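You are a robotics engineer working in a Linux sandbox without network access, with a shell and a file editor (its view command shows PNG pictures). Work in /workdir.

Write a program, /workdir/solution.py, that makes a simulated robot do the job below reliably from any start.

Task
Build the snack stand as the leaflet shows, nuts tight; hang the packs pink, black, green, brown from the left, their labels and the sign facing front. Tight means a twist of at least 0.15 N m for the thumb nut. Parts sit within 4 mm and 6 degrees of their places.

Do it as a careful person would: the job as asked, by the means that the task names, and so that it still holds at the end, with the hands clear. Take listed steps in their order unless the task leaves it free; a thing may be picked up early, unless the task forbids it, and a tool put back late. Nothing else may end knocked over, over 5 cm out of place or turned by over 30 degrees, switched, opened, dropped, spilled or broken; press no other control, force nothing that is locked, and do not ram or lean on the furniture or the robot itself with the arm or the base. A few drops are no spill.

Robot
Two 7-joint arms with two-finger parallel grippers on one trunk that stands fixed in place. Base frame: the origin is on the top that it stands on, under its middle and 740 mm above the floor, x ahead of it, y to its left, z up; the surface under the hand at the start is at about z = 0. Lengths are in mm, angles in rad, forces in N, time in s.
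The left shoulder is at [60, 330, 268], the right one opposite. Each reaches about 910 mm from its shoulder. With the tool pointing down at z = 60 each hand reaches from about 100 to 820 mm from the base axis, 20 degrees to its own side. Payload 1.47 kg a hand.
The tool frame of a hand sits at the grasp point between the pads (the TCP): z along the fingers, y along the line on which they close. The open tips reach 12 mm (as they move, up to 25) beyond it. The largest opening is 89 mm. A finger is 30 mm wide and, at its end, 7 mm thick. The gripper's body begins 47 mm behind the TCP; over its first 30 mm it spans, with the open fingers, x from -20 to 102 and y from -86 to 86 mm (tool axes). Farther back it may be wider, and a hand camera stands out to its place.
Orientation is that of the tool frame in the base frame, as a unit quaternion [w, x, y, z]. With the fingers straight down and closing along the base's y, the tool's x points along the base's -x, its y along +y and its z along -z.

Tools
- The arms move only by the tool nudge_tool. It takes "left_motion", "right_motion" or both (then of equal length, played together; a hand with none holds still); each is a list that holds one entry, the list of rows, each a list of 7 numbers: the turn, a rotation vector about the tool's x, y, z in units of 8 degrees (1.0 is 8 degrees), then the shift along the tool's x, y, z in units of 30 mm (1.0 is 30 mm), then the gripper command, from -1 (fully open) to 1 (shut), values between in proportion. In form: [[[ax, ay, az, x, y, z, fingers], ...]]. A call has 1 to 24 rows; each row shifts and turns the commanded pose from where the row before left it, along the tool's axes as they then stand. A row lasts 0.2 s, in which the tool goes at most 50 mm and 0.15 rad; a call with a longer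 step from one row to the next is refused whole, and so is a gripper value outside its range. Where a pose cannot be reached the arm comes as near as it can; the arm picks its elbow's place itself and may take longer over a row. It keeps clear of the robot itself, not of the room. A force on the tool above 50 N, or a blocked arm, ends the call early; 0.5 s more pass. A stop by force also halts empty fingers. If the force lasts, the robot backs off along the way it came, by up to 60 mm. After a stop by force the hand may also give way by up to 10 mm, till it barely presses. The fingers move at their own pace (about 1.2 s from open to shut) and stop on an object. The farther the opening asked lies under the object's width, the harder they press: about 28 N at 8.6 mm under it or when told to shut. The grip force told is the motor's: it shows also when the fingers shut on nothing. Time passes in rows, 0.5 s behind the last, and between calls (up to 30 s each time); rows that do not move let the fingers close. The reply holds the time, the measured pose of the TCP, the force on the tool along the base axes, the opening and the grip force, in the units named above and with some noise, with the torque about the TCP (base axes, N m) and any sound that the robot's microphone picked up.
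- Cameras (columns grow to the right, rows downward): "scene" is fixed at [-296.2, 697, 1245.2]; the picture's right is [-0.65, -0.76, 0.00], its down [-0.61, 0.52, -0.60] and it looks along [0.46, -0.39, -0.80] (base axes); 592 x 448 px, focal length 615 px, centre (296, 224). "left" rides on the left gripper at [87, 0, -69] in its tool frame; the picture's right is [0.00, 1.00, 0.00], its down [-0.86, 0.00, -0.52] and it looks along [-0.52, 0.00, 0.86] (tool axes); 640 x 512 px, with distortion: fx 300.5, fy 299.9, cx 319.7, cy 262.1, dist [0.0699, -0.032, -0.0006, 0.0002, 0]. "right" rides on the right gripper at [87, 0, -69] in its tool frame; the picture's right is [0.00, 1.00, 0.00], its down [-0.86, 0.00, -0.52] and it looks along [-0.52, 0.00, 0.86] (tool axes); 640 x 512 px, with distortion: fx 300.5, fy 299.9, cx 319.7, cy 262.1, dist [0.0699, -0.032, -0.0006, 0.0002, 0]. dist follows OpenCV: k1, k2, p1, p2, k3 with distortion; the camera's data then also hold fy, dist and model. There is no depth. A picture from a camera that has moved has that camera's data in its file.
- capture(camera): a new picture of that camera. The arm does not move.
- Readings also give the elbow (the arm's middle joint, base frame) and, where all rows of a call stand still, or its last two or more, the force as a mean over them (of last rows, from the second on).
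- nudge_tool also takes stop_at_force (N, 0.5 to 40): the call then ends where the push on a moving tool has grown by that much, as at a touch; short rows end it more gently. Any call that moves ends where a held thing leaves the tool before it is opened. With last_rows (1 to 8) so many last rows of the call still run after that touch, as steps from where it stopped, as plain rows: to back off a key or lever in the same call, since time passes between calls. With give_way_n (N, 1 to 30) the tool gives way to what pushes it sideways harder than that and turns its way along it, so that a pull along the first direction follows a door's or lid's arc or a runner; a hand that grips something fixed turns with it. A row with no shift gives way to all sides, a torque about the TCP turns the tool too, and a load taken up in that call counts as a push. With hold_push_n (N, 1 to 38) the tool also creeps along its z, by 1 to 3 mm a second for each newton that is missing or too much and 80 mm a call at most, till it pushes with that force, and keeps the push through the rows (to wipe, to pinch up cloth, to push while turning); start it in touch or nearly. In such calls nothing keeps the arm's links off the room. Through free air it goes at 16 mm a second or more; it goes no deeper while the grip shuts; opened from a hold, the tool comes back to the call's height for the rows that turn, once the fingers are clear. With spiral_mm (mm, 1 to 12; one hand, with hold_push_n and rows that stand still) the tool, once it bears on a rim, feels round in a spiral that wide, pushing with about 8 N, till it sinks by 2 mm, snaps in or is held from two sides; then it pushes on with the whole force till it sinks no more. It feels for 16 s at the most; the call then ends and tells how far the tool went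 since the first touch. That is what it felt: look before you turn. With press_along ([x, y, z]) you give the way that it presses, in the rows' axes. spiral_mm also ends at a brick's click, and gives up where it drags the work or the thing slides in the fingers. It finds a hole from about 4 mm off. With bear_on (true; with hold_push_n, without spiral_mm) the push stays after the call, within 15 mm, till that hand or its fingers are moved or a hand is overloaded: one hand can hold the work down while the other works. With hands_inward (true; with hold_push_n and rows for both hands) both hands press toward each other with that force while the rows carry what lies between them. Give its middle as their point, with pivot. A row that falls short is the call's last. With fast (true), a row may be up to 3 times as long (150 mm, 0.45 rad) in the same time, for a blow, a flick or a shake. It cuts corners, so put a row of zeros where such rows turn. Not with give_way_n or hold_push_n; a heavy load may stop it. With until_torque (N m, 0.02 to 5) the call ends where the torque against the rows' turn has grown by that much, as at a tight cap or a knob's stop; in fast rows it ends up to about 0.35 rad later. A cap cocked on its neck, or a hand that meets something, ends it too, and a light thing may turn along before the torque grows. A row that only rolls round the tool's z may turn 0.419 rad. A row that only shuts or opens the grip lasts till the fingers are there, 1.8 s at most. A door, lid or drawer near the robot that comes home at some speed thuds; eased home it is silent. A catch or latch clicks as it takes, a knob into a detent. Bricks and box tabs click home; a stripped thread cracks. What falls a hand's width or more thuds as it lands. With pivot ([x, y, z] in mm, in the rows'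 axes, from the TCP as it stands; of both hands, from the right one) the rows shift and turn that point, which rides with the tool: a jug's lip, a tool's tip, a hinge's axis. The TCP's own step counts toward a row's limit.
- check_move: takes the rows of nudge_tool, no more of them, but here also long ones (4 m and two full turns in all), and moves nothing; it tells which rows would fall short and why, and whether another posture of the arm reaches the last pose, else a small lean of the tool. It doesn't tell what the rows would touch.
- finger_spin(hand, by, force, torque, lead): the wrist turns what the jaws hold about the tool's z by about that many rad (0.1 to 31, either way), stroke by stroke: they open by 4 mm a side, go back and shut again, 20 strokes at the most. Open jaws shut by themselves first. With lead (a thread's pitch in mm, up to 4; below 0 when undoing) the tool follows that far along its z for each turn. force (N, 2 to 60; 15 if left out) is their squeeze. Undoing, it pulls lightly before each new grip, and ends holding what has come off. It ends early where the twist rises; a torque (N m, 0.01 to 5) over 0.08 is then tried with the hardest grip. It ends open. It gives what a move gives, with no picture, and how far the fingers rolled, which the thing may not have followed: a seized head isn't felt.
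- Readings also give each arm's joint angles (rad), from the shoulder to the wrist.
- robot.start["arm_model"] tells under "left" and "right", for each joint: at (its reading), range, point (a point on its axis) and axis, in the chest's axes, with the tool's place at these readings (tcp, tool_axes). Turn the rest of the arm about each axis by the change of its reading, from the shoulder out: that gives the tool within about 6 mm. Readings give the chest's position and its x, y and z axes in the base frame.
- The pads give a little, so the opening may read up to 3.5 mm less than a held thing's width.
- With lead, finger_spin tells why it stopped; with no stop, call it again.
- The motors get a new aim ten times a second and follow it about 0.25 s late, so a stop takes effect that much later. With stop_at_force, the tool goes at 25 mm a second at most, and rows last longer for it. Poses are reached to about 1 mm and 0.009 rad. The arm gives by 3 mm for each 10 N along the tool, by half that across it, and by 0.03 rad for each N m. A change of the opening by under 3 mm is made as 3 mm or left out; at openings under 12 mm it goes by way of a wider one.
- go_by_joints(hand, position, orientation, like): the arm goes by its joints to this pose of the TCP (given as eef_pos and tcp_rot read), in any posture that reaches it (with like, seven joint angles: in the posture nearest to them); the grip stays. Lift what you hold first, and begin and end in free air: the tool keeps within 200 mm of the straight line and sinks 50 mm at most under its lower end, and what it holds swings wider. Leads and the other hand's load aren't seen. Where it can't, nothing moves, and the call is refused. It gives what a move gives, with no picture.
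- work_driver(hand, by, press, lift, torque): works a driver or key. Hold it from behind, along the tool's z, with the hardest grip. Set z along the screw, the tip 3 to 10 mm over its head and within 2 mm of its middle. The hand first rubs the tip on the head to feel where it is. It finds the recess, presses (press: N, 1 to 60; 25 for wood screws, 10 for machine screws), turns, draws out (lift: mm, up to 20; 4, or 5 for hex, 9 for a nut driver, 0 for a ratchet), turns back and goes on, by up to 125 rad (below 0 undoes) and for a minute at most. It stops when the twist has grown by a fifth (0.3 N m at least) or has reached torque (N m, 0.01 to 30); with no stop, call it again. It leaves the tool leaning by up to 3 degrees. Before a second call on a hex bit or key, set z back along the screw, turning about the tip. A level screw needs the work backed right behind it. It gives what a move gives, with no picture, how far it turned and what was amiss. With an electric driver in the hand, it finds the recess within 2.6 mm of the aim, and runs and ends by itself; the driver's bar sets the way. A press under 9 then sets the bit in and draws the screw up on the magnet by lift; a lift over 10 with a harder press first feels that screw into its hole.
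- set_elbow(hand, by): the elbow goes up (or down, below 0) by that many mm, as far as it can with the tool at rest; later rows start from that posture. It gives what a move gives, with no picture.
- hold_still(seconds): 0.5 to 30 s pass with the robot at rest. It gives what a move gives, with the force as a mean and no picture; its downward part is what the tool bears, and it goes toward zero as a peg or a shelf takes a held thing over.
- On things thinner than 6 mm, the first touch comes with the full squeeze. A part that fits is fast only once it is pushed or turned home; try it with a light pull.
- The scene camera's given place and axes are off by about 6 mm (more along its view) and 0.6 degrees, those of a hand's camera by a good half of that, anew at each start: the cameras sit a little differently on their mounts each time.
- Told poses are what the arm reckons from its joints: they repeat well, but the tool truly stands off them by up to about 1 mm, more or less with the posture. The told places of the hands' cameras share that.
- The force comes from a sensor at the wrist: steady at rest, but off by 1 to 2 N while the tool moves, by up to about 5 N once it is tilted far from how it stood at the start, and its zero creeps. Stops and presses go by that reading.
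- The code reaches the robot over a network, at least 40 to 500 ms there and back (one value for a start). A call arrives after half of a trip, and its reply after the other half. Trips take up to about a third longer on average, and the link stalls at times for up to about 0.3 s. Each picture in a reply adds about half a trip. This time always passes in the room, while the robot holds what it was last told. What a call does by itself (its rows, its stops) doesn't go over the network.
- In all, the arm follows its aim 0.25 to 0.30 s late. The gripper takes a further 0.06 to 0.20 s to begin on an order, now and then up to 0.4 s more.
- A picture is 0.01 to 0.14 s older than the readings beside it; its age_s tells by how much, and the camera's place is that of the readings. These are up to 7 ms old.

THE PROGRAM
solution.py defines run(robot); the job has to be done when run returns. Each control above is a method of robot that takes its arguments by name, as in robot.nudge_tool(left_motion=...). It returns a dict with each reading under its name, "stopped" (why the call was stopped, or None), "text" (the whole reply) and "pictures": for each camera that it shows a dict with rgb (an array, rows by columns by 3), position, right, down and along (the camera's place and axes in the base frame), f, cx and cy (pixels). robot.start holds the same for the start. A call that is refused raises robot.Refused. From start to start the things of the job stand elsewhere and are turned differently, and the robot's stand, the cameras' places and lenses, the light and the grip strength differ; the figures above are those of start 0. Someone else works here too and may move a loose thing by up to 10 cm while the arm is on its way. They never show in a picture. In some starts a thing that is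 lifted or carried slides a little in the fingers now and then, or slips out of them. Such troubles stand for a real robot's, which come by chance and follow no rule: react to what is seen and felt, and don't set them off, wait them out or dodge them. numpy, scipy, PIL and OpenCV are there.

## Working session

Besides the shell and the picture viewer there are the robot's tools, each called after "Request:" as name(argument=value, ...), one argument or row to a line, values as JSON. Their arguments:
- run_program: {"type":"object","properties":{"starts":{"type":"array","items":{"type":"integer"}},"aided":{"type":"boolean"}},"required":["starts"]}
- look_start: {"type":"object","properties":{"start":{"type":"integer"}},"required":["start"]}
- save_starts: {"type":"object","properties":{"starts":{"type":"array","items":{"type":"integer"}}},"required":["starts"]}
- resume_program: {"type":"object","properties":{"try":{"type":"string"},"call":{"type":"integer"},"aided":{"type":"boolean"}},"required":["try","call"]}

Start 0 reads:
t: 0.0
left_eef_pos: [441.9, 136.9, 258.2]
left_tcp_rot: [0.0, 0.0, 1.0, 0.0]
left_ft_force: [0.0, 0.0, 0.1]
left_wrist_torque: [0.0, -0.01, 0.0]
left_grip_width: 88.8
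left_gripper_force: 0.2
left_joint angles: [0.7, -0.161, -0.216, 2.122, -0.037, 1.176, -2.642]
left_elbow: [70.1, 336.2, 565.1]
right_eef_pos: [388.9, -250.8, 314.3]
right_tcp_rot: [0.0, -0.001, 1.0, 0.0]
right_ft_force: [0.0, 0.2, 0.0]
right_wrist_torque: [-0.04, 0.0, 0.0]
right_grip_width: 88.8
right_gripper_force: 0.0
right_joint angles: [1.108, -0.644, -0.644, 2.231, -0.372, 1.459, -2.532]
right_elbow: [25.0, -471.1, 528.1]
chest position: [-0.0, -0.1, 267.9]
chest axes: [[1.0, 0.0004, 0.0], [-0.0004, 1.0, 0.0], [0.0, 0.0, 1.0]]
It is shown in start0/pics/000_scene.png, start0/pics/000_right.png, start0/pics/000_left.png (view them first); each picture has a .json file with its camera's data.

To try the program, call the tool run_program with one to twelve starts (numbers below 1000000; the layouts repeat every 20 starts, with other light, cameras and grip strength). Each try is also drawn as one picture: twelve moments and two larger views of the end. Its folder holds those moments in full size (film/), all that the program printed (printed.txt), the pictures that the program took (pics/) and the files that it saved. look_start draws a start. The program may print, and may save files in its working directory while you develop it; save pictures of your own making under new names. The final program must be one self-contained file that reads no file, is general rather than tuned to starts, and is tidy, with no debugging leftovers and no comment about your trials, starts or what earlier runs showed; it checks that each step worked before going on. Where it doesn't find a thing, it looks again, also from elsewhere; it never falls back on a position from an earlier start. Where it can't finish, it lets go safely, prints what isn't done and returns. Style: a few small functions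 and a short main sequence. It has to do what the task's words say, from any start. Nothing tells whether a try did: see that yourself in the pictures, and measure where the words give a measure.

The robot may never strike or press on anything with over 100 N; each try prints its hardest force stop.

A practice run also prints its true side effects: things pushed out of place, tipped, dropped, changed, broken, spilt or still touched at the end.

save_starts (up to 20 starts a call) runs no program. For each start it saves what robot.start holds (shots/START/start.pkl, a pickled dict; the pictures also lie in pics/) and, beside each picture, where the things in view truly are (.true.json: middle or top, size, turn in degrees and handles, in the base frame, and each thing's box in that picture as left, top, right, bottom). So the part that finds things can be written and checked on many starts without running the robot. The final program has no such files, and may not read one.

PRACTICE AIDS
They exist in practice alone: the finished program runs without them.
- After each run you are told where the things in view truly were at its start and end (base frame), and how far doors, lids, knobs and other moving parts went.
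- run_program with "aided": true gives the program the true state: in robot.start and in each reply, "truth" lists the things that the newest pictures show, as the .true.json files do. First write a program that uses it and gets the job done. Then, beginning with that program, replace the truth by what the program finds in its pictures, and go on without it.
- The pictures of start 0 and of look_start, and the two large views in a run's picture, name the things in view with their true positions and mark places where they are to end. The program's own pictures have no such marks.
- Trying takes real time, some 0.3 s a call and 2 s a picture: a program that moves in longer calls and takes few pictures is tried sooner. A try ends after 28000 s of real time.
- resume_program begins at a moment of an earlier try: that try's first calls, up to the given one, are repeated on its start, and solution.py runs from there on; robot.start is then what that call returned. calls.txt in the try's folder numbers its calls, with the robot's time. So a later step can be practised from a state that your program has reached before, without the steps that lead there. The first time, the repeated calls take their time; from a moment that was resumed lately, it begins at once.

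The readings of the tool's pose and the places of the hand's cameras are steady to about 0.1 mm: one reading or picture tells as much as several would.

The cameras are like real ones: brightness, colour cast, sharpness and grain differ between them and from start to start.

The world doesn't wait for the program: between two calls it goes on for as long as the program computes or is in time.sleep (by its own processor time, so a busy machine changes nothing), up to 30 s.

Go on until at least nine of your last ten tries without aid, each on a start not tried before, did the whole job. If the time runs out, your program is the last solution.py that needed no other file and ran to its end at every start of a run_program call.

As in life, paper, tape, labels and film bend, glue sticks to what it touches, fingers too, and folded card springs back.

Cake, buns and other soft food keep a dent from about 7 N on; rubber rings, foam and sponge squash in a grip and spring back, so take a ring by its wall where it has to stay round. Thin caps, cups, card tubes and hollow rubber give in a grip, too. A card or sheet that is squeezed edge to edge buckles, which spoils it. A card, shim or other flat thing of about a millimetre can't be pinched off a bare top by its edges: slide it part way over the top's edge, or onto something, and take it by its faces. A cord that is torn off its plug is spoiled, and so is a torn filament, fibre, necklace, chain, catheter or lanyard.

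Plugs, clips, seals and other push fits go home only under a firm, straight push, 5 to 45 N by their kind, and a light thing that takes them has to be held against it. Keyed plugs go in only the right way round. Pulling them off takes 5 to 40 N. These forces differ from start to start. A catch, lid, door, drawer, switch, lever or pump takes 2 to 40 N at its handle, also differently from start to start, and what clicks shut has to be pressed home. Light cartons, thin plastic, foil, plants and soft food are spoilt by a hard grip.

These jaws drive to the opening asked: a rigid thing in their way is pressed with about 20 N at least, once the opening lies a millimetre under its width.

```bash
cd /workdir; ls -laR . | head -50; for f in start0/pics/*.json; do echo $f; cat $f; echo; done; nproc; free -g; python3 -c "import cv2, scipy, numpy; print(cv2.__version__, scipy.__version__, numpy.__version__)"; python3 --version
```

```text
.:
total 16
drwxr-xr-x  4 agent agent 4096 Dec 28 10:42 .
drwxr-xr-x 22 root  root  4096 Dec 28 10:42 ..
drwxr-xr-x  2 agent agent 4096 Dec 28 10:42 pics
drwxr-xr-x  3 agent agent 4096 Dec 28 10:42 start0

./pics:
total 8
drwxr-xr-x 2 agent agent 4096 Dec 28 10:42 .
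drwxr-xr-x 4 agent agent 4096 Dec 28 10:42 ..

./start0:
total 12
drwxr-xr-x 3 agent agent 4096 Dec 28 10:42 .
drwxr-xr-x 4 agent agent 4096 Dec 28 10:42 ..
drwxr-xr-x 2 agent agent 4096 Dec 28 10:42 pics

./start0/pics:
total 1308
drwxr-xr-x 2 agent agent   4096 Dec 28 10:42 .
drwxr-xr-x 3 agent agent   4096 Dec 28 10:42 ..
-rw-r--r-- 1 agent agent    271 Jan  1  1970 000_left.json
-rw-r--r-- 1 agent agent 475669 Jan  1  1970 000_left.png
-rw-r--r-- 1 agent agent    273 Jan  1  1970 000_right.json
-rw-r--r-- 1 agent agent 383512 Jan  1  1970 000_right.png
-rw-r--r-- 1 agent agent    194 Jan  1  1970 000_scene.json
-rw-r--r-- 1 agent agent 453837 Jan  1  1970 000_scene.png
start0/pics/000_left.json
{"position": [355.2, 137.6, 326.4], "right": [0.0003, 1.0, -0.0017], "down": [0.8564, 0.0006, 0.5164], "along": [0.5164, -0.0016, -0.8564], "f": 300.5, "cx": 319.7, "cy": 262.1, "fy": 299.9, "dist": [0.0699, -0.032, -0.0006, 0.0002, 0], "model": "radial", "age_s": 0.031}
start0/pics/000_right.json
{"position": [303.2, -250.7, 383.5], "right": [-0.0023, 1.0, -0.0022], "down": [0.8558, 0.0032, 0.5173], "along": [0.5173, -0.0007, -0.8558], "f": 300.5, "cx": 319.7, "cy": 262.1, "fy": 299.9, "dist": [0.0699, -0.032, -0.0006, 0.0002, 0], "model": "radial", "age_s": 0.039}
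start0/pics/000_scene.json
{"position": [-296.2, 697.0, 1245.2], "right": [-0.65, -0.76, 0.0], "down": [-0.6067, 0.5188, -0.6023], "along": [0.4577, -0.3915, -0.7983], "f": 615.4, "cx": 296.0, "cy": 224.0, "age_s": 0.081}
2
               total        used        free      shared  buff/cache   available
Mem:               3           0           3           0           0           3
Swap:              0           0           0
4.12.0 1.16.1 2.3.5
Python 3.13.15
```

View /workdir/start0/pics/000_scene.png

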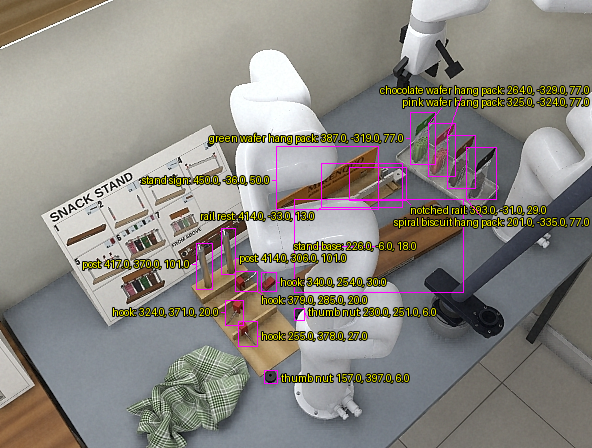

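View /workdir/start0/pics/000_right.png

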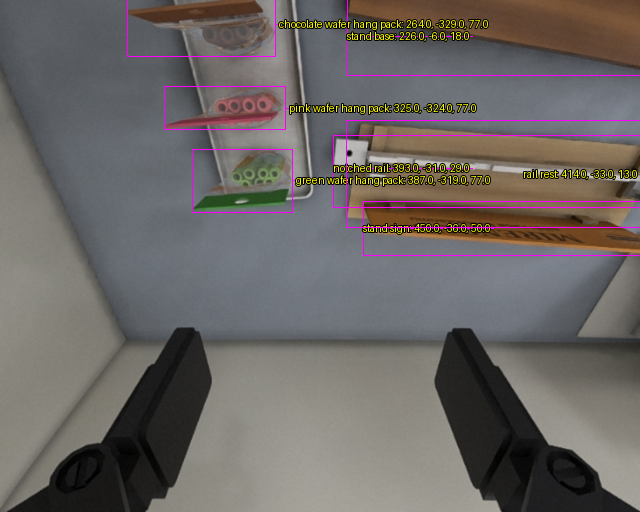

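View /workdir/start0/pics/000_left.png

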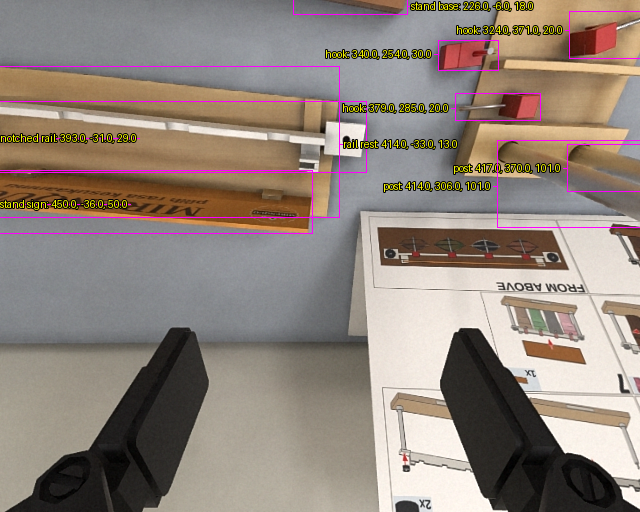

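Request:
save_starts(
  starts=[0,1,2,3,4,5,6,7,8,9,10,11,12,13,14,15,16,17,18,19],
)

```text
shots/0: start.pkl, pics/000_scene.true.json, pics/000_right.true.json, pics/000_left.true.json
shots/1: start.pkl, pics/000_scene.true.json, pics/000_right.true.json, pics/000_left.true.json
shots/2: start.pkl, pics/000_scene.true.json, pics/000_right.true.json, pics/000_left.true.json
shots/3: start.pkl, pics/000_scene.true.json, pics/000_right.true.json, pics/000_left.true.json
shots/4: start.pkl, pics/000_scene.true.json, pics/000_right.true.json, pics/000_left.true.json
shots/5: start.pkl, pics/000_scene.true.json, pics/000_right.true.json, pics/000_left.true.json
shots/6: start.pkl, pics/000_scene.true.json, pics/000_right.true.json, pics/000_left.true.json
shots/7: start.pkl, pics/000_scene.true.json, pics/000_right.true.json, pics/000_left.true.json
shots/8: start.pkl, pics/000_scene.true.json, pics/000_right.true.json, pics/000_left.true.json
shots/9: start.pkl, pics/000_scene.true.json, pics/000_right.true.json, pics/000_left.true.json
shots/10: start.pkl, pics/000_scene.true.json, pics/000_right.true.json, pics/000_left.true.json
shots/11: start.pkl, pics/000_scene.true.json, pics/000_right.true.json, pics/000_left.true.json
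shots/12: start.pkl, pics/000_scene.true.json, pics/000_right.true.json, pics/000_left.true.json
shots/13: start.pkl, pics/000_scene.true.json, pics/000_right.true.json, pics/000_left.true.json
shots/14: start.pkl, pics/000_scene.true.json, pics/000_right.true.json, pics/000_left.true.json
shots/15: start.pkl, pics/000_scene.true.json, pics/000_right.true.json, pics/000_left.true.json
shots/16: start.pkl, pics/000_scene.true.json, pics/000_right.true.json, pics/000_left.true.json
shots/17: start.pkl, pics/000_scene.true.json, pics/000_right.true.json, pics/000_left.true.json
shots/18: start.pkl, pics/000_scene.true.json, pics/000_right.true.json, pics/000_left.true.json
shots/19: start.pkl, pics/000_scene.true.json, pics/000_right.true.json, pics/000_left.true.json
```

Request:
look_start(
  start=1,
)

```text
t: 0.0
left_eef_pos: [388.9, 44.9, 325.1]
left_tcp_rot: [0.0, 0.0, 1.0, 0.0]
left_ft_force: [0.0, 0.1, 0.0]
left_wrist_torque: [-0.02, 0.0, 0.0]
left_grip_width: 88.8
left_gripper_force: 0.1
left_joint angles: [0.567, -0.152, 0.134, 1.925, 0.021, 1.367, -2.445]
left_elbow: [62.1, 320.0, 566.1]
right_eef_pos: [393.6, -405.4, 322.4]
right_tcp_rot: [0.0, 0.0, 1.0, 0.0]
right_ft_force: [0.1, -0.1, 0.1]
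right_wrist_torque: [0.02, 0.02, 0.0]
right_grip_width: 88.8
right_gripper_force: 0.0
right_joint angles: [-1.031, -0.597, 0.602, 2.201, 0.326, 1.459, 2.588]
right_elbow: [19.0, -204.0, 535.0]
chest position: [-0.1, 0.0, 268.1]
chest axes: [[1.0, 0.0, 0.0], [0.0, 1.0, 0.0], [0.0, 0.0, 1.0]]
pictures: runs/002_start1/pics/000_scene.png, runs/002_start1/pics/000_right.png, runs/002_start1/pics/000_left.png
```

```bash
cd /workdir; ls -R shots/0 runs; cat shots/0/pics/000_scene.true.json; echo; python3 -c "
import pickle
d=pickle.load(open('shots/0/start.pkl','rb'))
for k,v in d.items():
    if k=='pictures':
        for c,p in v.items(): print(c,{a:(b if a!='rgb' else b.shape) for a,b in p.items()})
    else: print(k,repr(v))
"
```

```text
runs:
002_start1

runs/002_start1:
pics

runs/002_start1/pics:
000_left.json
000_left.png
000_right.json
000_right.png
000_scene.json
000_scene.png

shots/0:
pics
start.pkl

shots/0/pics:
000_left.json
000_left.png
000_left.true.json
000_right.json
000_right.png
000_right.true.json
000_scene.json
000_scene.png
000_scene.true.json
{"time_s": 0.0, "things": [{"name": "stand base", "centre": [226.0, -6.0, 18.0], "size": [430.0, 110.0, 36.0], "yaw": -98.0, "tilt": 0, "foot_top_z": [0.0, 36.0], "box": [294, 199, 463, 292]}, {"name": "post", "centre": [417.0, 370.0, 101.0], "size": [16.0, 16.0, 193.0], "yaw": -93.0, "tilt": 0, "foot_top_z": [4.0, 197.0], "box": [196, 243, 212, 289]}, {"name": "post", "centre": [414.0, 306.0, 101.0], "size": [16.0, 16.0, 193.0], "yaw": -93.0, "tilt": 0, "foot_top_z": [4.0, 197.0], "box": [221, 228, 235, 274]}, {"name": "notched rail", "centre": [393.0, -31.0, 29.0], "size": [412.0, 40.0, 30.0], "yaw": -95.0, "tilt": 0, "foot_top_z": [14.0, 44.0], "box": [349, 167, 406, 200]}, {"name": "stand sign", "centre":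 [450.0, -36.0, 50.0], "size": [322.0, 4.0, 90.0], "yaw": -95.0, "tilt": 2, "foot_top_z": [5.0, 95.0], "box": [276, 146, 378, 209]}, {"name": "hook", "centre": [255.0, 378.0, 27.0], "size": [17.0, 60.0, 31.0], "yaw": -93.0, "tilt": 0, "foot_top_z": [11.0, 42.0], "box": [238, 321, 257, 346]}, {"name": "pink wafer hang pack", "centre": [325.0, -324.0, 77.0], "size": [76.0, 33.0, 145.0], "yaw": -85.0, "tilt": 0, "foot_top_z": [4.0, 149.0], "box": [428, 123, 455, 176]}, {"name": "hook", "centre": [340.0, 254.0, 30.0], "size": [17.0, 60.0, 31.0], "yaw": -175.0, "tilt": 90, "foot_top_z": [0.0, 60.0], "box": [261, 272, 276, 291]}, {"name": "spiral biscuit hang pack", "centre": [201.0, -335.0, 77.0], "size": [76.0, 33.0, 145.0], "yaw": -85.0, "tilt": 0, "foot_top_z": [4.0, 149.0], "box": [466, 147, 496, 199]}, {"name": "hook", "centre": [324.0, 371.0, 20.0], "size": [17.0, 60.0, 31.0], "yaw": -159.0, "tilt": 0, "foot_top_z": [4.0, 35.0], "box": [225, 300, 243, 325]}, {"name": "green wafer hang pack", "centre": [387.0, -319.0, 77.0], "size": [76.0, 35.0, 145.0], "yaw": -85.0, "tilt": 0, "foot_top_z": [4.0, 149.0], "box": [410, 112, 435, 164]}, {"name": "hook", "centre": [379.0, 285.0, 20.0], "size": [17.0, 60.0, 31.0], "yaw": 2.0, "tilt": 0, "foot_top_z": [4.0, 35.0], "box": [235, 271, 257, 291]}, {"name": "chocolate wafer hang pack", "centre": [264.0, -329.0, 77.0], "size": [76.0, 33.0, 145.0], "yaw": -85.0, "tilt": 0, "foot_top_z": [4.0, 149.0], "box": [447, 135, 475, 188]}, {"name": "thumb nut", "centre": [157.0, 397.0, 6.0], "size": [26.0, 26.0, 12.0], "yaw": 179.0, "tilt": 0, "foot_top_z": [0.0, 12.0], "box": [264, 370, 277, 383]}, {"name": "thumb nut", "centre": [230.0, 251.0, 6.0], "size": [26.0, 26.0, 12.0], "yaw": -19.0, "tilt": 0, "foot_top_z": [0.0, 12.0], "box": [294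, 308, 304, 320]}, {"name": "rail rest", "centre": [414.0, -33.0, 13.0], "size": [360.0, 115.0, 25.0], "yaw": -95.0, "tilt": 0, "foot_top_z": [0.0, 25.0], "box": [321, 163, 402, 207]}]}
stopped None
text 't: 0.0\nleft_eef_pos: [441.9, 136.9, 258.2]\nleft_tcp_rot: [0.0, 0.0, 1.0, 0.0]\nleft_ft_force: [0.0, 0.0, 0.1]\nleft_wrist_torque: [0.0, -0.01, 0.0]\nleft_grip_width: 88.8\nleft_gripper_force: 0.2\nleft_joint angles: [0.7, -0.161, -0.216, 2.122, -0.037, 1.176, -2.642]\nleft_elbow: [70.1, 336.2, 565.1]\nright_eef_pos: [388.9, -250.8, 314.3]\nright_tcp_rot: [0.0, -0.001, 1.0, 0.0]\nright_ft_force: [0.0, 0.2, 0.0]\nright_wrist_torque: [-0.04, 0.0, 0.0]\nright_grip_width: 88.8\nright_gripper_force: 0.0\nright_joint angles: [1.108, -0.644, -0.644, 2.231, -0.372, 1.459, -2.532]\nright_elbow: [25.0, -471.1, 528.1]\nchest position: [-0.0, -0.1, 267.9]\nchest axes: [[1.0, 0.0004, 0.0], [-0.0004, 1.0, 0.0], [0.0, 0.0, 1.0]]'
t 0.0
left_eef_pos [441.9, 136.9, 258.2]
left_tcp_rot [0.0, 0.0, 1.0, 0.0]
left_ft_force [0.0, 0.0, 0.1]
left_wrist_torque [0.0, -0.01, 0.0]
left_grip_width 88.8
left_gripper_force 0.2
left_joint angles [0.7, -0.161, -0.216, 2.122, -0.037, 1.176, -2.642]
left_elbow [70.1, 336.2, 565.1]
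right_eef_pos [388.9, -250.8, 314.3]
right_tcp_rot [0.0, -0.001, 1.0, 0.0]
right_ft_force [0.0, 0.2, 0.0]
right_wrist_torque [-0.04, 0.0, 0.0]
right_grip_width 88.8
right_gripper_force 0.0
right_joint angles [1.108, -0.644, -0.644, 2.231, -0.372, 1.459, -2.532]
right_elbow [25.0, -471.1, 528.1]
chest position [-0.0, -0.1, 267.9]
chest axes [[1.0, 0.0004, 0.0], [-0.0004, 1.0, 0.0], [0.0, 0.0, 1.0]]
scene {'position': array([-296.2,  697. , 1245.2]), 'right': array([-0.65, -0.76,  0.  ]), 'down': array([-0.6067,  0.5188, -0.6023]), 'along': array([ 0.4577, -0.3915, -0.7983]), 'f': 615.4, 'cx': 296.0, 'cy': 224.0, 'age_s': 0.081, 'rgb': (448, 592, 3)}
right {'position': array([ 303.2, -250.7,  383.5]), 'right': array([-0.0023,  1.    , -0.0022]), 'down': array([0.8558, 0.0032, 0.5173]), 'along': array([ 5.173e-01, -7.000e-04, -8.558e-01]), 'f': 300.5, 'cx': 319.7, 'cy': 262.1, 'fy': 299.9, 'dist': array([ 0.0699, -0.032 , -0.0006,  0.0002,  0.    ]), 'model': 'radial', 'age_s': 0.039, 'rgb': (512, 640, 3)}
left {'position': array([355.2, 137.6, 326.4]), 'right': array([ 3.0e-04,  1.0e+00, -1.7e-03]), 'down': array([8.564e-01, 6.000e-04, 5.164e-01]), 'along': array([ 0.5164, -0.0016, -0.8564]), 'f': 300.5, 'cx': 319.7, 'cy': 262.1, 'fy': 299.9, 'dist': array([ 0.0699, -0.032 , -0.0006,  0.0002,  0.    ]), 'model': 'radial', 'age_s': 0.031, 'rgb': (512, 640, 3)}
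arm_model {'left': {'at': [0.69953, -0.16057, -0.21729, 2.12302, -0.03718, 1.17583, -2.6426], 'range': [[-3.05433, 3.05433], [-2.02458, 2.05949], [-3.05433, 3.05433], [-0.05236, 3.15905], [-3.05433, 3.05433], [-1.65806, 3.10669], [-3.05433, 3.05433]], 'point': [[60.0, 330.0, 0.0], [60.0, 330.0, 0.0], [24.1, 360.2, 289.3], [70.2, 336.2, 297.5], [375.2, 173.2, 237.1], [375.2, 173.2, 237.1], [442.0, 136.8, 140.1]], 'axis': [[0.0, 0.0, -1.0], [0.6438, 0.7652, 0.0], [0.1224, -0.103, -0.9871], [0.4659, 0.8842, -0.0345], [-0.8103, 0.4419, 0.3848], [0.4788, 0.8779, -0.0001], [0.0001, 0.0001, 1.0]], 'slides': [False, False, False, False, False, False, False], 'tcp': [441.9, 136.8, -9.7], 'tool_axes': [[-1.0, 0.0003, 0.0001], [0.0003, 1.0, -0.0001], [-0.0001, -0.0001, -1.0]]}, 'right': {'at': [1.10846, -0.6435, -0.6442, 2.23088, -0.37176, 1.45875, -2.53282], 'range': [[-3.05433, 3.05433], [-2.02458, 2.05949], [-3.05433, 3.05433], [-0.05236, 3.15905], [-3.05433, 3.05433], [-1.65806, 3.10669], [-3.05433, 3.05433]], 'point': [[60.0, -330.0, 0.0], [60.0, -330.0, 0.0], [-18.4, -487.3, 234.4], [24.8, -471.3, 259.6], [326.4, -294.6, 293.2], [326.4, -294.6, 293.2], [388.7, -251.0, 196.2]], 'axis': [[0.0, 0.0, 1.0], [-0.895, 0.4461, 0.0], [-0.2676, -0.537, 0.8], [-0.5012, 0.7867, 0.3603], [0.8141, 0.5698, -0.1116], [-0.5735, 0.8192, -0.0007], [0.0006, -0.0004, -1.0]], 'slides': [False, False, False, False, False, False, False], 'tcp': [388.8, -251.1, 46.4], 'tool_axes': [[-1.0, -0.002, -0.0006], [-0.002, 1.0, -0.0004], [0.0006, -0.0004, -1.0]]}}
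```

View /workdir/runs/002_start1/pics/000_scene.png

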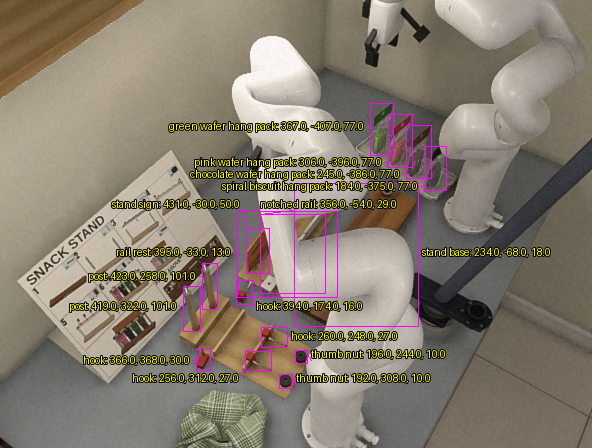

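```bash
cd /workdir; cat > /tmp/lst.py <<'E'
import json,pickle
for s in range(20):
    th={}
    for c in ['scene','left','right']:
        for t in json.load(open(f'shots/{s}/pics/000_{c}.true.json'))['things']:
            th[(t['name'],tuple(t['centre']))]=t
    d=pickle.load(open(f'shots/{s}/start.pkl','rb'))
    print('== start',s,d['left_eef_pos'],d['right_eef_pos'],d['chest position'])
    for k in sorted(th):
        t=th[k]
        ex={a:b for a,b in t.items() if a not in('name','centre','size','yaw','tilt','foot_top_z','box')}
        print('  ',t['name'][:14].ljust(14),[int(x) for x in t['centre']],[int(x) for x in t['size']],int(t['yaw']),t['tilt'],ex or '')
E
python3 /tmp/lst.py | head -200
```

```text
== start 0 [441.9, 136.9, 258.2] [388.9, -250.8, 314.3] [-0.0, -0.1, 267.9]
   chocolate wafe [264, -329, 77] [76, 33, 145] -85 0 
   green wafer ha [387, -319, 77] [76, 35, 145] -85 0 
   hook           [255, 378, 27] [17, 60, 31] -93 0 
   hook           [324, 371, 20] [17, 60, 31] -159 0 
   hook           [340, 254, 30] [17, 60, 31] -175 90 
   hook           [379, 285, 20] [17, 60, 31] 2 0 
   notched rail   [393, -31, 29] [412, 40, 30] -95 0 
   pink wafer han [325, -324, 77] [76, 33, 145] -85 0 
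   post           [414, 306, 101] [16, 16, 193] -93 0 
   post           [417, 370, 101] [16, 16, 193] -93 0 
   rail rest      [414, -33, 13] [360, 115, 25] -95 0 
   spiral biscuit [201, -335, 77] [76, 33, 145] -85 0 
   stand base     [226, -6, 18] [430, 110, 36] -98 0 
   stand sign     [450, -36, 50] [322, 4, 90] -95 2 
   thumb nut      [157, 397, 6] [26, 26, 12] 179 0 
   thumb nut      [230, 251, 6] [26, 26, 12] -19 0 
== start 1 [388.9, 44.9, 325.1] [393.6, -405.4, 322.4] [-0.1, 0.0, 268.1]
   chocolate wafe [245, -386, 77] [76, 33, 145] -100 0 
   green wafer ha [367, -407, 77] [76, 35, 145] -100 0 
   hook           [256, 312, 27] [17, 60, 31] -86 0 
   hook           [260, 248, 27] [17, 60, 31] -86 0 
   hook           [366, 368, 30] [17, 60, 31] 12 90 
   hook           [394, 174, 16] [17, 60, 31] 9 0 
   notched rail   [356, -54, 29] [412, 40, 30] 92 0 
   pink wafer han [306, -396, 77] [76, 33, 145] -100 0 
   post           [419, 322, 101] [16, 16, 193] -86 0 
   post           [423, 258, 101] [16, 16, 193] -86 0 
   rail rest      [395, -33, 13] [360, 115, 25] -86 0 
   spiral biscuit [184, -375, 77] [76, 33, 145] -100 0 
   stand base     [234, -68, 18] [430, 110, 36] -88 0 
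   stand sign     [431, -30, 50] [322, 4, 90] -86 2 
   thumb nut      [192, 308, 10] [26, 26, 12] -86 0 
   thumb nut      [196, 244, 10] [26, 26, 12] -86 0 
== start 2 [386.1, -63.2, 352.7] [343.3, -520.6, 351.4] [0.1, -0.2, 267.8]
   chocolate wafe [289, -498, 77] [76, 33, 145] -88 0 
   green wafer ha [412, -494, 77] [76, 35, 145] -88 0 
   hook           [300, 143, 26] [17, 60, 31] -90 0 
   hook           [375, 142, 26] [17, 60, 31] -89 1 
   hook           [415, 250, 16] [17, 60, 31] -86 0 
   hook           [502, 127, 16] [17, 60, 31] 158 0 
   notched rail   [414, -183, 29] [412, 40, 30] -95 0 
   pink wafer han [350, -496, 77] [76, 33, 145] -88 0 
   post           [462, 143, 101] [16, 16, 193] -90 0 
   post           [462, 207, 101] [16, 16, 193] -90 0 
   pouch tray     [319, -497, 9] [110, 270, 18] -88 0 
   spiral biscuit [226, -500, 77] [76, 33, 145] -88 0 
   stand base     [281, -133, 18] [430, 110, 36] -88 0 
   stand sign     [472, -188, 50] [322, 4, 90] -95 2 
   thumb nut      [235, 143, 10] [26, 26, 12] -90 0 
   thumb nut      [294, 180, 10] [26, 26, 12] -90 0 
== start 3 [390.7, 29.8, 279.1] [443.6, -394.2, 244.3] [-0.2, -0.1, 268.0]
   chocolate wafe [282, -386, 77] [76, 33, 145] -77 0 
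   green wafer ha [403, -358, 77] [76, 35, 145] -77 0 
   hook           [202, 369, 9] [17, 60, 31] 160 90 
   hook           [312, 245, 27] [17, 60, 31] -83 0 
   hook           [378, 318, 26] [17, 60, 31] -83 0 
   hook           [386, 255, 26] [17, 60, 31] -83 0 
   notched rail   [428, -34, 29] [412, 40, 30] -89 0 
   pink wafer han [342, -372, 77] [76, 33, 145] -77 0 
   post           [466, 329, 101] [16, 16, 193] -83 0 
   post           [473, 265, 101] [16, 16, 193] -83 0 
   pouch tray     [312, -379, 9] [110, 270, 18] -77 0 
   spiral biscuit [221, -400, 77] [76, 33, 145] -77 0 
   stand base     [285, -51, 18] [430, 110, 36] -88 0 
   stand sign     [485, -33, 50] [322, 4, 90] -89 2 
   thumb nut      [240, 301, 10] [26, 26, 12] -83 0 
   thumb nut      [247, 238, 10] [26, 26, 12] -83 0 
== start 4 [521.4, -16.1, 267.1] [439.9, -456.1, 260.0] [-0.0, 0.1, 268.0]
   chocolate wafe [314, -387, 77] [76, 33, 145] -89 0 
   green wafer ha [438, -386, 77] [76, 35, 145] -89 0 
   hook           [257, 275, 20] [17, 60, 31] -93 0 
   hook           [355, 175, 9] [17, 60, 31] 11 90 
   hook           [384, 247, 26] [17, 60, 31] -93 0 
   hook           [394, 334, 24] [17, 60, 31] -38 19 
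   notched rail   [427, -83, 29] [412, 40, 30] -90 0 
   pink wafer han [376, -386, 77] [76, 33, 145] -89 0 
   post           [471, 242, 101] [16, 16, 193] -93 0 
   post           [475, 305, 101] [16, 16, 193] -93 0 
   pouch tray     [345, -387, 9] [110, 270, 18] -89 0 
   spiral biscuit [252, -387, 77] [76, 33, 145] -89 0 
   stand base     [281, -69, 18] [430, 110, 36] -97 0 
   stand sign     [485, -83, 50] [322, 4, 90] -90 2 
   thumb nut      [239, 318, 10] [26, 26, 12] 54 0 
   thumb nut      [248, 222, 10] [26, 26, 12] 161 0 
== start 5 [383.0, 82.1, 345.7] [410.1, -271.2, 352.0] [0.1, 0.0, 268.0]
   chocolate wafe [274, -343, 77] [76, 33, 145] -85 0 
   green wafer ha [397, -332, 77] [76, 35, 145] -85 0 
   hook           [250, 293, 27] [17, 60, 31] -90 0 
   hook           [256, 380, 9] [17, 60, 31] 112 90 
   hook           [325, 293, 26] [17, 60, 31] -90 0 
   hook           [325, 408, 30] [17, 60, 31] -39 90 
   notched rail   [362, -35, 29] [412, 40, 30] -85 0 
   pink wafer han [335, -338, 77] [76, 33, 145] -85 0 
   post           [412, 293, 101] [16, 16, 193] -90 0 
   post           [412, 357, 101] [16, 16, 193] -90 0 
   rail rest      [383, -33, 13] [360, 115, 25] -85 0 
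   spiral biscuit [211, -348, 77] [76, 33, 145] -85 0 
   stand base     [228, 23, 18] [430, 110, 36] -88 0 
   stand sign     [419, -30, 50] [322, 4, 90] -85 2 
   thumb nut      [185, 293, 10] [26, 26, 12] -90 0 
   thumb nut      [185, 357, 10] [26, 26, 12] -90 0 
== start 6 [386.7, 58.3, 305.8] [364.0, -285.2, 349.3] [-0.0, 0.0, 268.1]
   chocolate wafe [267, -342, 77] [76, 33, 145] -98 0 
   green wafer ha [389, -360, 77] [76, 35, 145] -98 0 
   hook           [259, 302, 27] [17, 60, 31] -100 0 
   hook           [271, 365, 27] [17, 60, 31] -100 0 
   hook           [333, 288, 26] [17, 60, 31] -100 0 
   hook           [345, 351, 26] [17, 60, 31] -100 0 
   notched rail   [362, -28, 29] [412, 40, 30] -90 0 
   pink wafer han [328, -351, 77] [76, 33, 145] -98 0 
   post           [420, 272, 101] [16, 16, 193] -100 0 
   post           [431, 335, 101] [16, 16, 193] -100 0 
   rail rest      [384, -28, 13] [360, 115, 25] -90 0 
   spiral biscuit [205, -333, 77] [76, 33, 145] -98 0 
   stand base     [226, -29, 18] [430, 110, 36] -83 0 
   stand sign     [420, -28, 50] [322, 4, 90] -90 2 
   thumb nut      [194, 301, 10] [26, 26, 12] -149 0 
   thumb nut      [251, 261, 8] [26, 26, 12] 31 11 
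== start 7 [475.1, 116.9, 256.0] [397.9, -236.8, 271.0] [-0.0, -0.1, 268.0]
   chocolate wafe [272, -346, 77] [76, 33, 145] -94 0 
   green wafer ha [396, -356, 77] [76, 35, 145] -94 0 
   hook           [250, 357, 27] [17, 60, 31] -90 0 
   hook           [312, 264, 20] [17, 60, 31] -65 0 
   hook           [325, 357, 26] [17, 60, 31] -90 0 
   hook           [432, 245, 16] [17, 60, 31] -58 0 
   leaflet        [577, 320, 133] [420, 193, 265] -90 0 
   notched rail   [374, -22, 29] [412, 40, 30] -89 0 
   pink wafer han [334, -351, 77] [76, 33, 145] -94 0 
   post           [412, 293, 101] [16, 16, 193] -90 0 
   post           [412, 357, 101] [16, 16, 193] -90 0 
   spiral biscuit [210, -341, 77] [76, 33, 145] -94 0 
   stand base     [242, -12, 18] [430, 110, 36] -94 0 
   stand sign     [432, -21, 50] [322, 4, 90] -89 2 
   thumb nut      [179, 249, 8] [26, 26, 12] 59 10 
   thumb nut      [182, 389, 10] [26, 26, 12] -13 0 
== start 8 [457.7, -67.7, 257.9] [329.4, -493.3, 256.1] [-0.1, -0.1, 267.9]
   chocolate wafe [267, -438, 77] [76, 33, 145] -87 0 
   green wafer ha [391, -431, 77] [76, 35, 145] -87 0 
   hook           [251, 162, 27] [17, 60, 31] -86 0 
   hook           [296, 249, 20] [17, 60, 31] 154 0 
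   hook           [326, 168, 26] [17, 60, 31] -86 0 
   hook           [363, 275, 20] [17, 60, 31] -174 0 
   notched rail   [365, -114, 29] [412, 40, 30] -90 0 
   pink wafer han [329, -435, 77] [76, 33, 145] -87 0 
   post           [409, 238, 101] [16, 16, 193] -86 0 
   post           [414, 174, 101] [16, 16, 193] -86 0 
   pouch tray     [298, -436, 9] [110, 270, 18] -87 0 
   spiral biscuit [205, -441, 77] [76, 33, 145] -87 0 
   stand base     [243, -131, 18] [430, 110, 36] -92 0 
   stand sign     [423, -114, 50] [322, 4, 90] -90 2 
   thumb nut      [178, 236, 10] [26, 26, 12] -109 0 
   thumb nut      [187, 157, 10] [26, 26, 12] -86 0 
== start 9 [461.9, 25.9, 312.8] [416.5, -365.3, 258.4] [0.1, 0.0, 267.9]
   chocolate wafe [269, -354, 77] [76, 33, 145] -99 0 
   green wafer ha [391, -373, 77] [76, 35, 145] -99 0 
   hook           [273, 291, 27] [17, 60, 31] -96 0 
   hook           [281, 358, 20] [17, 60, 31] 28 0 
   hook           [348, 283, 26] [17, 60, 31] -98 1 
   hook           [402, 316, 13] [17, 60, 31] -109 90 
   notched rail   [372, -6, 29] [412, 40, 30] -88 0 
   pink wafer han [330, -363, 77] [76, 33, 145] -99 0 
   post           [435, 274, 101] [16, 16, 193] -96 0 
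   post           [442, 338, 101] [16, 16, 193] -96 0 
   pouch tray     [299, -358, 9] [110, 270, 18] -99 0 
   spiral biscuit [207, -344, 77] [76, 33, 145] -99 0 
   stand base     [244, -26, 18] [430, 110, 36] -91 0 
   stand sign     [429, -5, 50] [322, 4, 90] -88 2 
   thumb nut      [190, 392, 8] [26, 26, 12] 120 11 
   thumb nut      [226, 253, 8] [26, 26, 12] 44 11 
== start 10 [377.3, 103.7, 300.2] [396.0, -239.1, 325.9] [0.1, 0.0, 268.0]
   chocolate wafe [247, -355, 77] [76, 33, 145] -101 0 
   green wafer ha [368, -379, 77] [76, 35, 145] -101 0 
   hook           [250, 351, 27] [17, 60, 31] -89 0 
   hook           [251, 287, 27] [17, 60, 31] -89 0 
   hook           [325, 353, 26] [17, 60, 31] -89 0 
   hook           [326, 289, 26] [17, 60, 31] -89 0 
   notched rail   [366, 0, 29] [412, 40, 30] -90 0 
   pink wafer han [307, -367, 77] [76, 33, 145] -101 0 
   post           [413, 355, 101] [16, 16, 193] -89 0 
   post           [414, 291, 101] [16, 16, 193] -89 0 
   rail rest      [388, 0, 13] [360, 115, 25] -90 0 
   spiral biscuit [186, -343, 77] [76, 33, 145] -101 0 
   stand base     [223, 11, 18] [430, 110, 36] -94 0 
   stand sign     [423, 0, 50] [322, 4, 90] -90 2 
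   thumb nut      [170, 328, 10] [26, 26, 12] -162 0 
   thumb nut      [187, 285, 10] [26, 26, 12] -89 0 
== start 11 [462.3, -20.8, 282.2] [425.8, -446.5, 296.4] [-0.2, -0.0, 268.1]
   chocolate wafe [272, -386, 77] [76, 33, 145] -98 0 
   green wafer ha [394, -404, 77] [76, 35, 145] -98 0 
   hook           [251, 263, 20] [17, 60, 31] 167 0 
   hook           [284, 185, 16] [17, 60, 31] -101 0 
   hook           [323, 293, 26] [17, 60, 31] -86 0 
   hook           [397, 363, 30] [17, 60, 31] 2 90 
   notched rail   [354, -81, 29] [412, 40, 30] -89 0 
   pink wafer han [333, -395, 77] [76, 33, 145] -98 0 
   post           [411, 298, 101] [16, 16, 193] -86 0 
   post           [415, 234, 101] [16, 16, 193] -86 0 
   pouch tray     [303, -390, 9] [110, 270, 18] -98 0 
   rail rest      [376, -80, 13] [360, 115, 25] -89 0 Exception ignored on flushing sys.stdout:
BrokenPipeError: [Errno 32] Broken pipe
```

```bash
cd /workdir; mkdir -p tmp; python3 -c "
from PIL import Image
for k in range(2):
    W=Image.new('RGB',(592*3,448*3))
    for i in range(9):
        W.paste(Image.open(f'shots/{k*9+i+2}/pics/000_scene.png'),((i%3)*592,(i//3)*448))
    W.save(f'tmp/m{k}.png')
"
```

```text
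(no output)
```

View /workdir/tmp/m0.png

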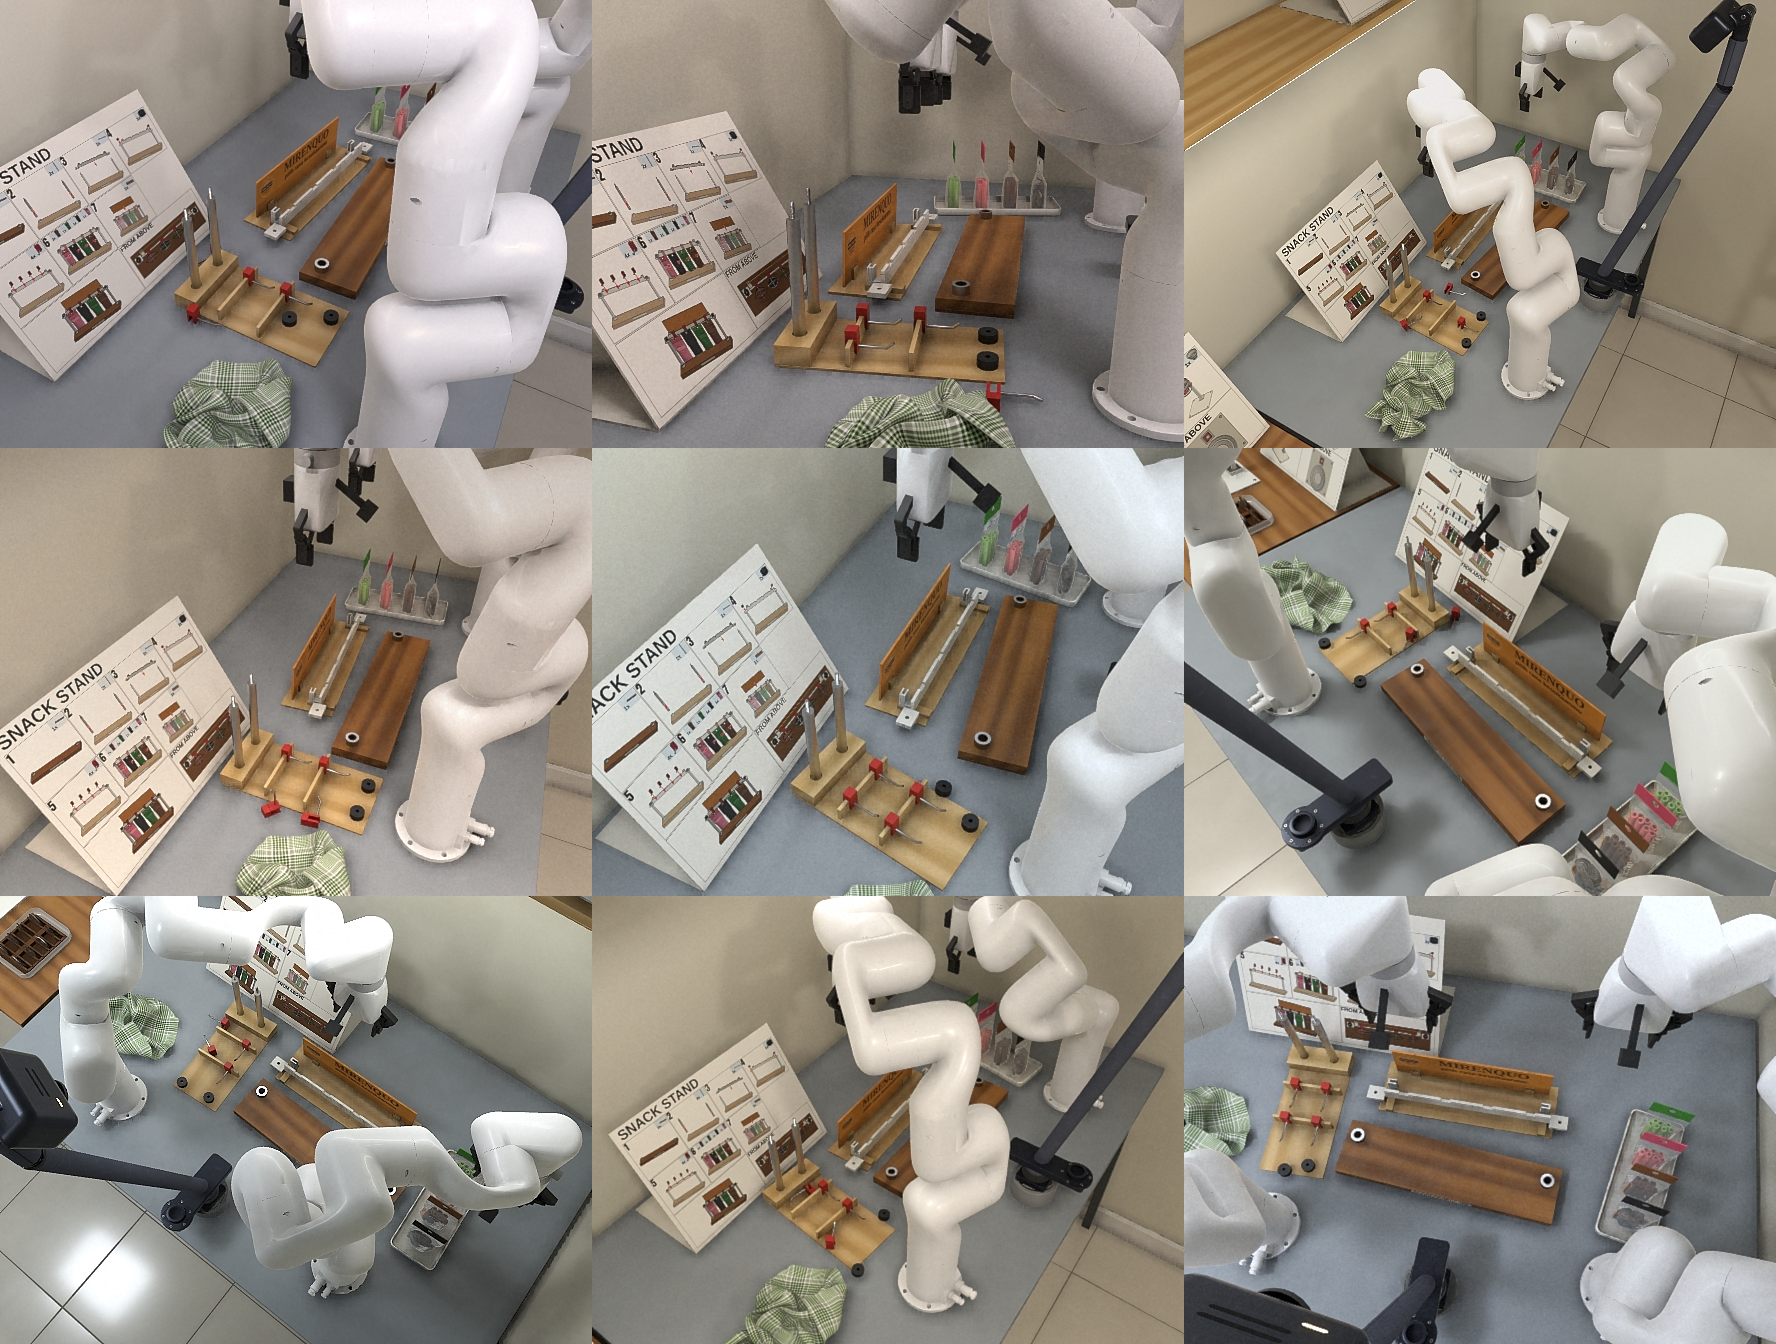

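```bash
cd /workdir; python3 /tmp/lst.py | tail -n +201 | grep -v -E "chocolate|pink"
```

```text
   spiral biscuit [210, -377, 77] [76, 33, 145] -98 0 
   stand base     [221, -70, 18] [430, 110, 36] -91 0 
   stand sign     [411, -80, 50] [322, 4, 90] -89 2 
   thumb nut      [184, 283, 10] [26, 26, 12] -86 0 
== start 12 [376.5, 108.9, 335.5] [416.6, -270.5, 243.7] [-0.0, -0.0, 268.2]
   green wafer ha [413, -334, 77] [76, 35, 145] -95 0 
   hook           [314, 288, 27] [17, 60, 31] -92 0 
   hook           [316, 352, 27] [17, 60, 31] -92 0 
   hook           [389, 285, 26] [17, 60, 31] -92 0 
   hook           [391, 349, 26] [17, 60, 31] -92 0 
   notched rail   [433, -7, 29] [412, 40, 30] -92 0 
   post           [476, 282, 101] [16, 16, 193] -92 0 
   post           [479, 346, 101] [16, 16, 193] -92 0 
   pouch tray     [320, -325, 9] [110, 270, 18] -95 0 
   spiral biscuit [227, -317, 77] [76, 33, 145] -95 0 
   stand base     [305, -8, 18] [430, 110, 36] -90 0 
   stand sign     [491, -8, 50] [322, 4, 90] -92 2 
   thumb nut      [249, 290, 10] [26, 26, 12] -92 0 
   thumb nut      [252, 354, 10] [26, 26, 12] -92 0 
== start 13 [481.9, 91.8, 326.3] [406.9, -221.5, 303.6] [0.1, 0.2, 267.9]
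   green wafer ha [399, -340, 77] [76, 35, 145] -91 0 
   hook           [250, 357, 27] [17, 60, 31] -90 0 
   hook           [325, 293, 26] [17, 60, 31] -90 0 
   hook           [346, 240, 9] [17, 60, 31] -17 90 
   hook           [346, 390, 20] [17, 60, 31] -120 0 
   notched rail   [388, -13, 29] [412, 40, 30] -90 0 
   post           [412, 293, 101] [16, 16, 193] -90 0 
   post           [412, 357, 101] [16, 16, 193] -90 0 
   pouch tray     [306, -338, 9] [110, 270, 18] -91 0 
   spiral biscuit [213, -336, 77] [76, 33, 145] -91 0 
   stand base     [239, 5, 18] [430, 110, 36] -93 0 
   stand sign     [445, -13, 50] [322, 4, 90] -90 2 
   thumb nut      [159, 365, 9] [26, 26, 12] -31 13 
   thumb nut      [188, 273, 10] [26, 26, 12] 56 0 
== start 14 [507.7, -24.2, 257.3] [445.9, -422.0, 271.5] [-0.2, -0.1, 268.0]
   green wafer ha [369, -434, 77] [76, 35, 145] -104 0 
   hook           [240, 336, 20] [17, 60, 31] 128 0 
   hook           [268, 202, 16] [17, 60, 31] -91 0 
   hook           [312, 367, 9] [17, 60, 31] -165 90 
   hook           [325, 243, 26] [17, 60, 31] -90 0 
   notched rail   [374, -31, 29] [412, 40, 30] -92 0 
   post           [412, 243, 101] [16, 16, 193] -90 0 
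   post           [412, 307, 101] [16, 16, 193] -90 0 
   rail rest      [396, -32, 13] [360, 115, 25] -92 0 
   spiral biscuit [188, -388, 77] [76, 33, 145] -104 0 
   stand base     [249, -86, 18] [430, 110, 36] 93 0 
   stand sign     [431, -33, 50] [322, 4, 90] -92 2 
   thumb nut      [185, 243, 10] [26, 26, 12] -90 0 
   thumb nut      [185, 307, 10] [26, 26, 12] -90 0 
== start 15 [382.5, 80.9, 298.3] [400.3, -231.4, 296.0] [-0.1, 0.2, 268.0]
   green wafer ha [396, -324, 77] [76, 35, 145] -84 0 
   hook           [249, 357, 27] [17, 60, 31] -90 0 
   hook           [318, 351, 20] [17, 60, 31] -179 0 
   hook           [355, 251, 16] [17, 60, 31] 111 0 
   hook           [425, 415, 9] [17, 60, 31] 157 90 
   notched rail   [379, 9, 29] [412, 40, 30] -91 0 
   post           [412, 293, 101] [16, 16, 193] -90 0 
   post           [412, 357, 101] [16, 16, 193] -90 0 
   rail rest      [400, 8, 13] [360, 115, 25] -91 0 
   spiral biscuit [211, -343, 77] [76, 33, 145] -84 0 
   stand base     [249, -17, 18] [430, 110, 36] -91 0 
   stand sign     [436, 8, 50] [322, 4, 90] -91 2 
   thumb nut      [198, 397, 9] [26, 26, 12] -14 13 
   thumb nut      [220, 282, 10] [26, 26, 12] 139 0 
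== start 16 [462.6, -17.8, 265.8] [445.9, -393.8, 306.3] [0.1, -0.0, 268.1]
   green wafer ha [446, -434, 77] [76, 35, 145] -83 0 
   hook           [290, 240, 20] [17, 60, 31] -134 0 
   hook           [311, 169, 27] [17, 60, 31] -90 0 
   hook           [386, 170, 26] [17, 60, 31] -90 0 
   hook           [386, 234, 26] [17, 60, 31] -90 0 
   notched rail   [435, -88, 29] [412, 40, 30] -89 0 
   post           [474, 170, 101] [16, 16, 193] -90 0 
   post           [474, 234, 101] [16, 16, 193] -90 0 
   rail rest      [457, -88, 13] [360, 115, 25] -89 0 
   spiral biscuit [261, -456, 77] [76, 33, 145] -83 0 
   stand base     [299, -104, 18] [430, 110, 36] -91 0 
   stand sign     [493, -88, 50] [322, 4, 90] -89 2 
   thumb nut      [217, 228, 8] [26, 26, 12] -44 11 
   thumb nut      [246, 169, 10] [26, 26, 12] -90 0 
== start 17 [462.6, 20.8, 245.0] [374.9, -380.4, 318.9] [0.1, -0.0, 268.1]
   green wafer ha [426, -402, 77] [76, 35, 145] -97 0 
   hook           [301, 239, 27] [17, 60, 31] -91 0 
   hook           [377, 302, 26] [17, 60, 31] -91 0 
   hook           [407, 215, 23] [17, 60, 31] 178 17 
   hook           [484, 341, 16] [17, 60, 31] 86 0 
   notched rail   [401, -92, 29] [412, 40, 30] 86 0 
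   post           [464, 236, 101] [16, 16, 193] -91 0 
   post           [465, 300, 101] [16, 16, 193] -91 0 
   rail rest      [452, -57, 13] [360, 115, 25] -91 0 
   spiral biscuit [241, -380, 77] [76, 33, 145] -97 0 
   stand base     [274, -76, 18] [430, 110, 36] -93 0 
   stand sign     [488, -58, 50] [322, 4, 90] -91 2 
   thumb nut      [209, 293, 8] [26, 26, 12] 19 11 
   thumb nut      [237, 240, 10] [26, 26, 12] -91 0 
== start 18 [512.3, -12.6, 262.8] [377.1, -549.6, 352.1] [0.0, 0.0, 268.0]
   green wafer ha [368, -483, 77] [76, 35, 145] -105 0 
   hook           [205, 251, 20] [17, 60, 31] -158 0 
   hook           [253, 188, 27] [17, 60, 31] -92 0 
   hook           [328, 185, 26] [17, 60, 31] -92 0 
   hook           [330, 249, 26] [17, 60, 31] -92 0 
   leaflet        [579, 159, 133] [420, 193, 265] -86 0 
   notched rail   [369, -112, 29] [412, 40, 30] -92 0 
   post           [416, 182, 101] [16, 16, 193] -92 0 
   post           [418, 245, 101] [16, 16, 193] -92 0 
   rail rest      [390, -113, 13] [360, 115, 25] -92 0 
   stand base     [234, -127, 18] [430, 110, 36] -85 0 
   stand sign     [426, -114, 50] [322, 4, 90] -92 2 
   thumb nut      [188, 191, 10] [26, 26, 12] -92 0 
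   thumb nut      [374, 290, 8] [26, 26, 12] 25 11 
== start 19 [428.7, 174.5, 279.0] [438.0, -149.2, 288.6] [0.1, 0.0, 267.7]
   green wafer ha [420, -281, 77] [76, 35, 145] -82 0 
   hook           [291, 391, 20] [17, 60, 31] -49 0 
   hook           [303, 324, 27] [17, 60, 31] -90 0 
   hook           [378, 324, 26] [17, 60, 31] -90 0 
   hook           [410, 415, 20] [17, 60, 31] -115 0 
   notched rail   [432, 44, 29] [412, 40, 30] -90 0 
   post           [465, 325, 101] [16, 16, 193] -90 0 
   post           [465, 389, 101] [16, 16, 193] -90 0 
   rail rest      [453, 44, 13] [360, 115, 25] -90 0 
   spiral biscuit [236, -305, 77] [76, 33, 145] -82 0 
   stand base     [271, 58, 18] [430, 110, 36] -91 0 
   stand sign     [489, 44, 50] [322, 4, 90] -90 2 
   thumb nut      [223, 419, 10] [26, 26, 12] 134 0 
   thumb nut      [238, 324, 10] [26, 26, 12] -90 0 
```

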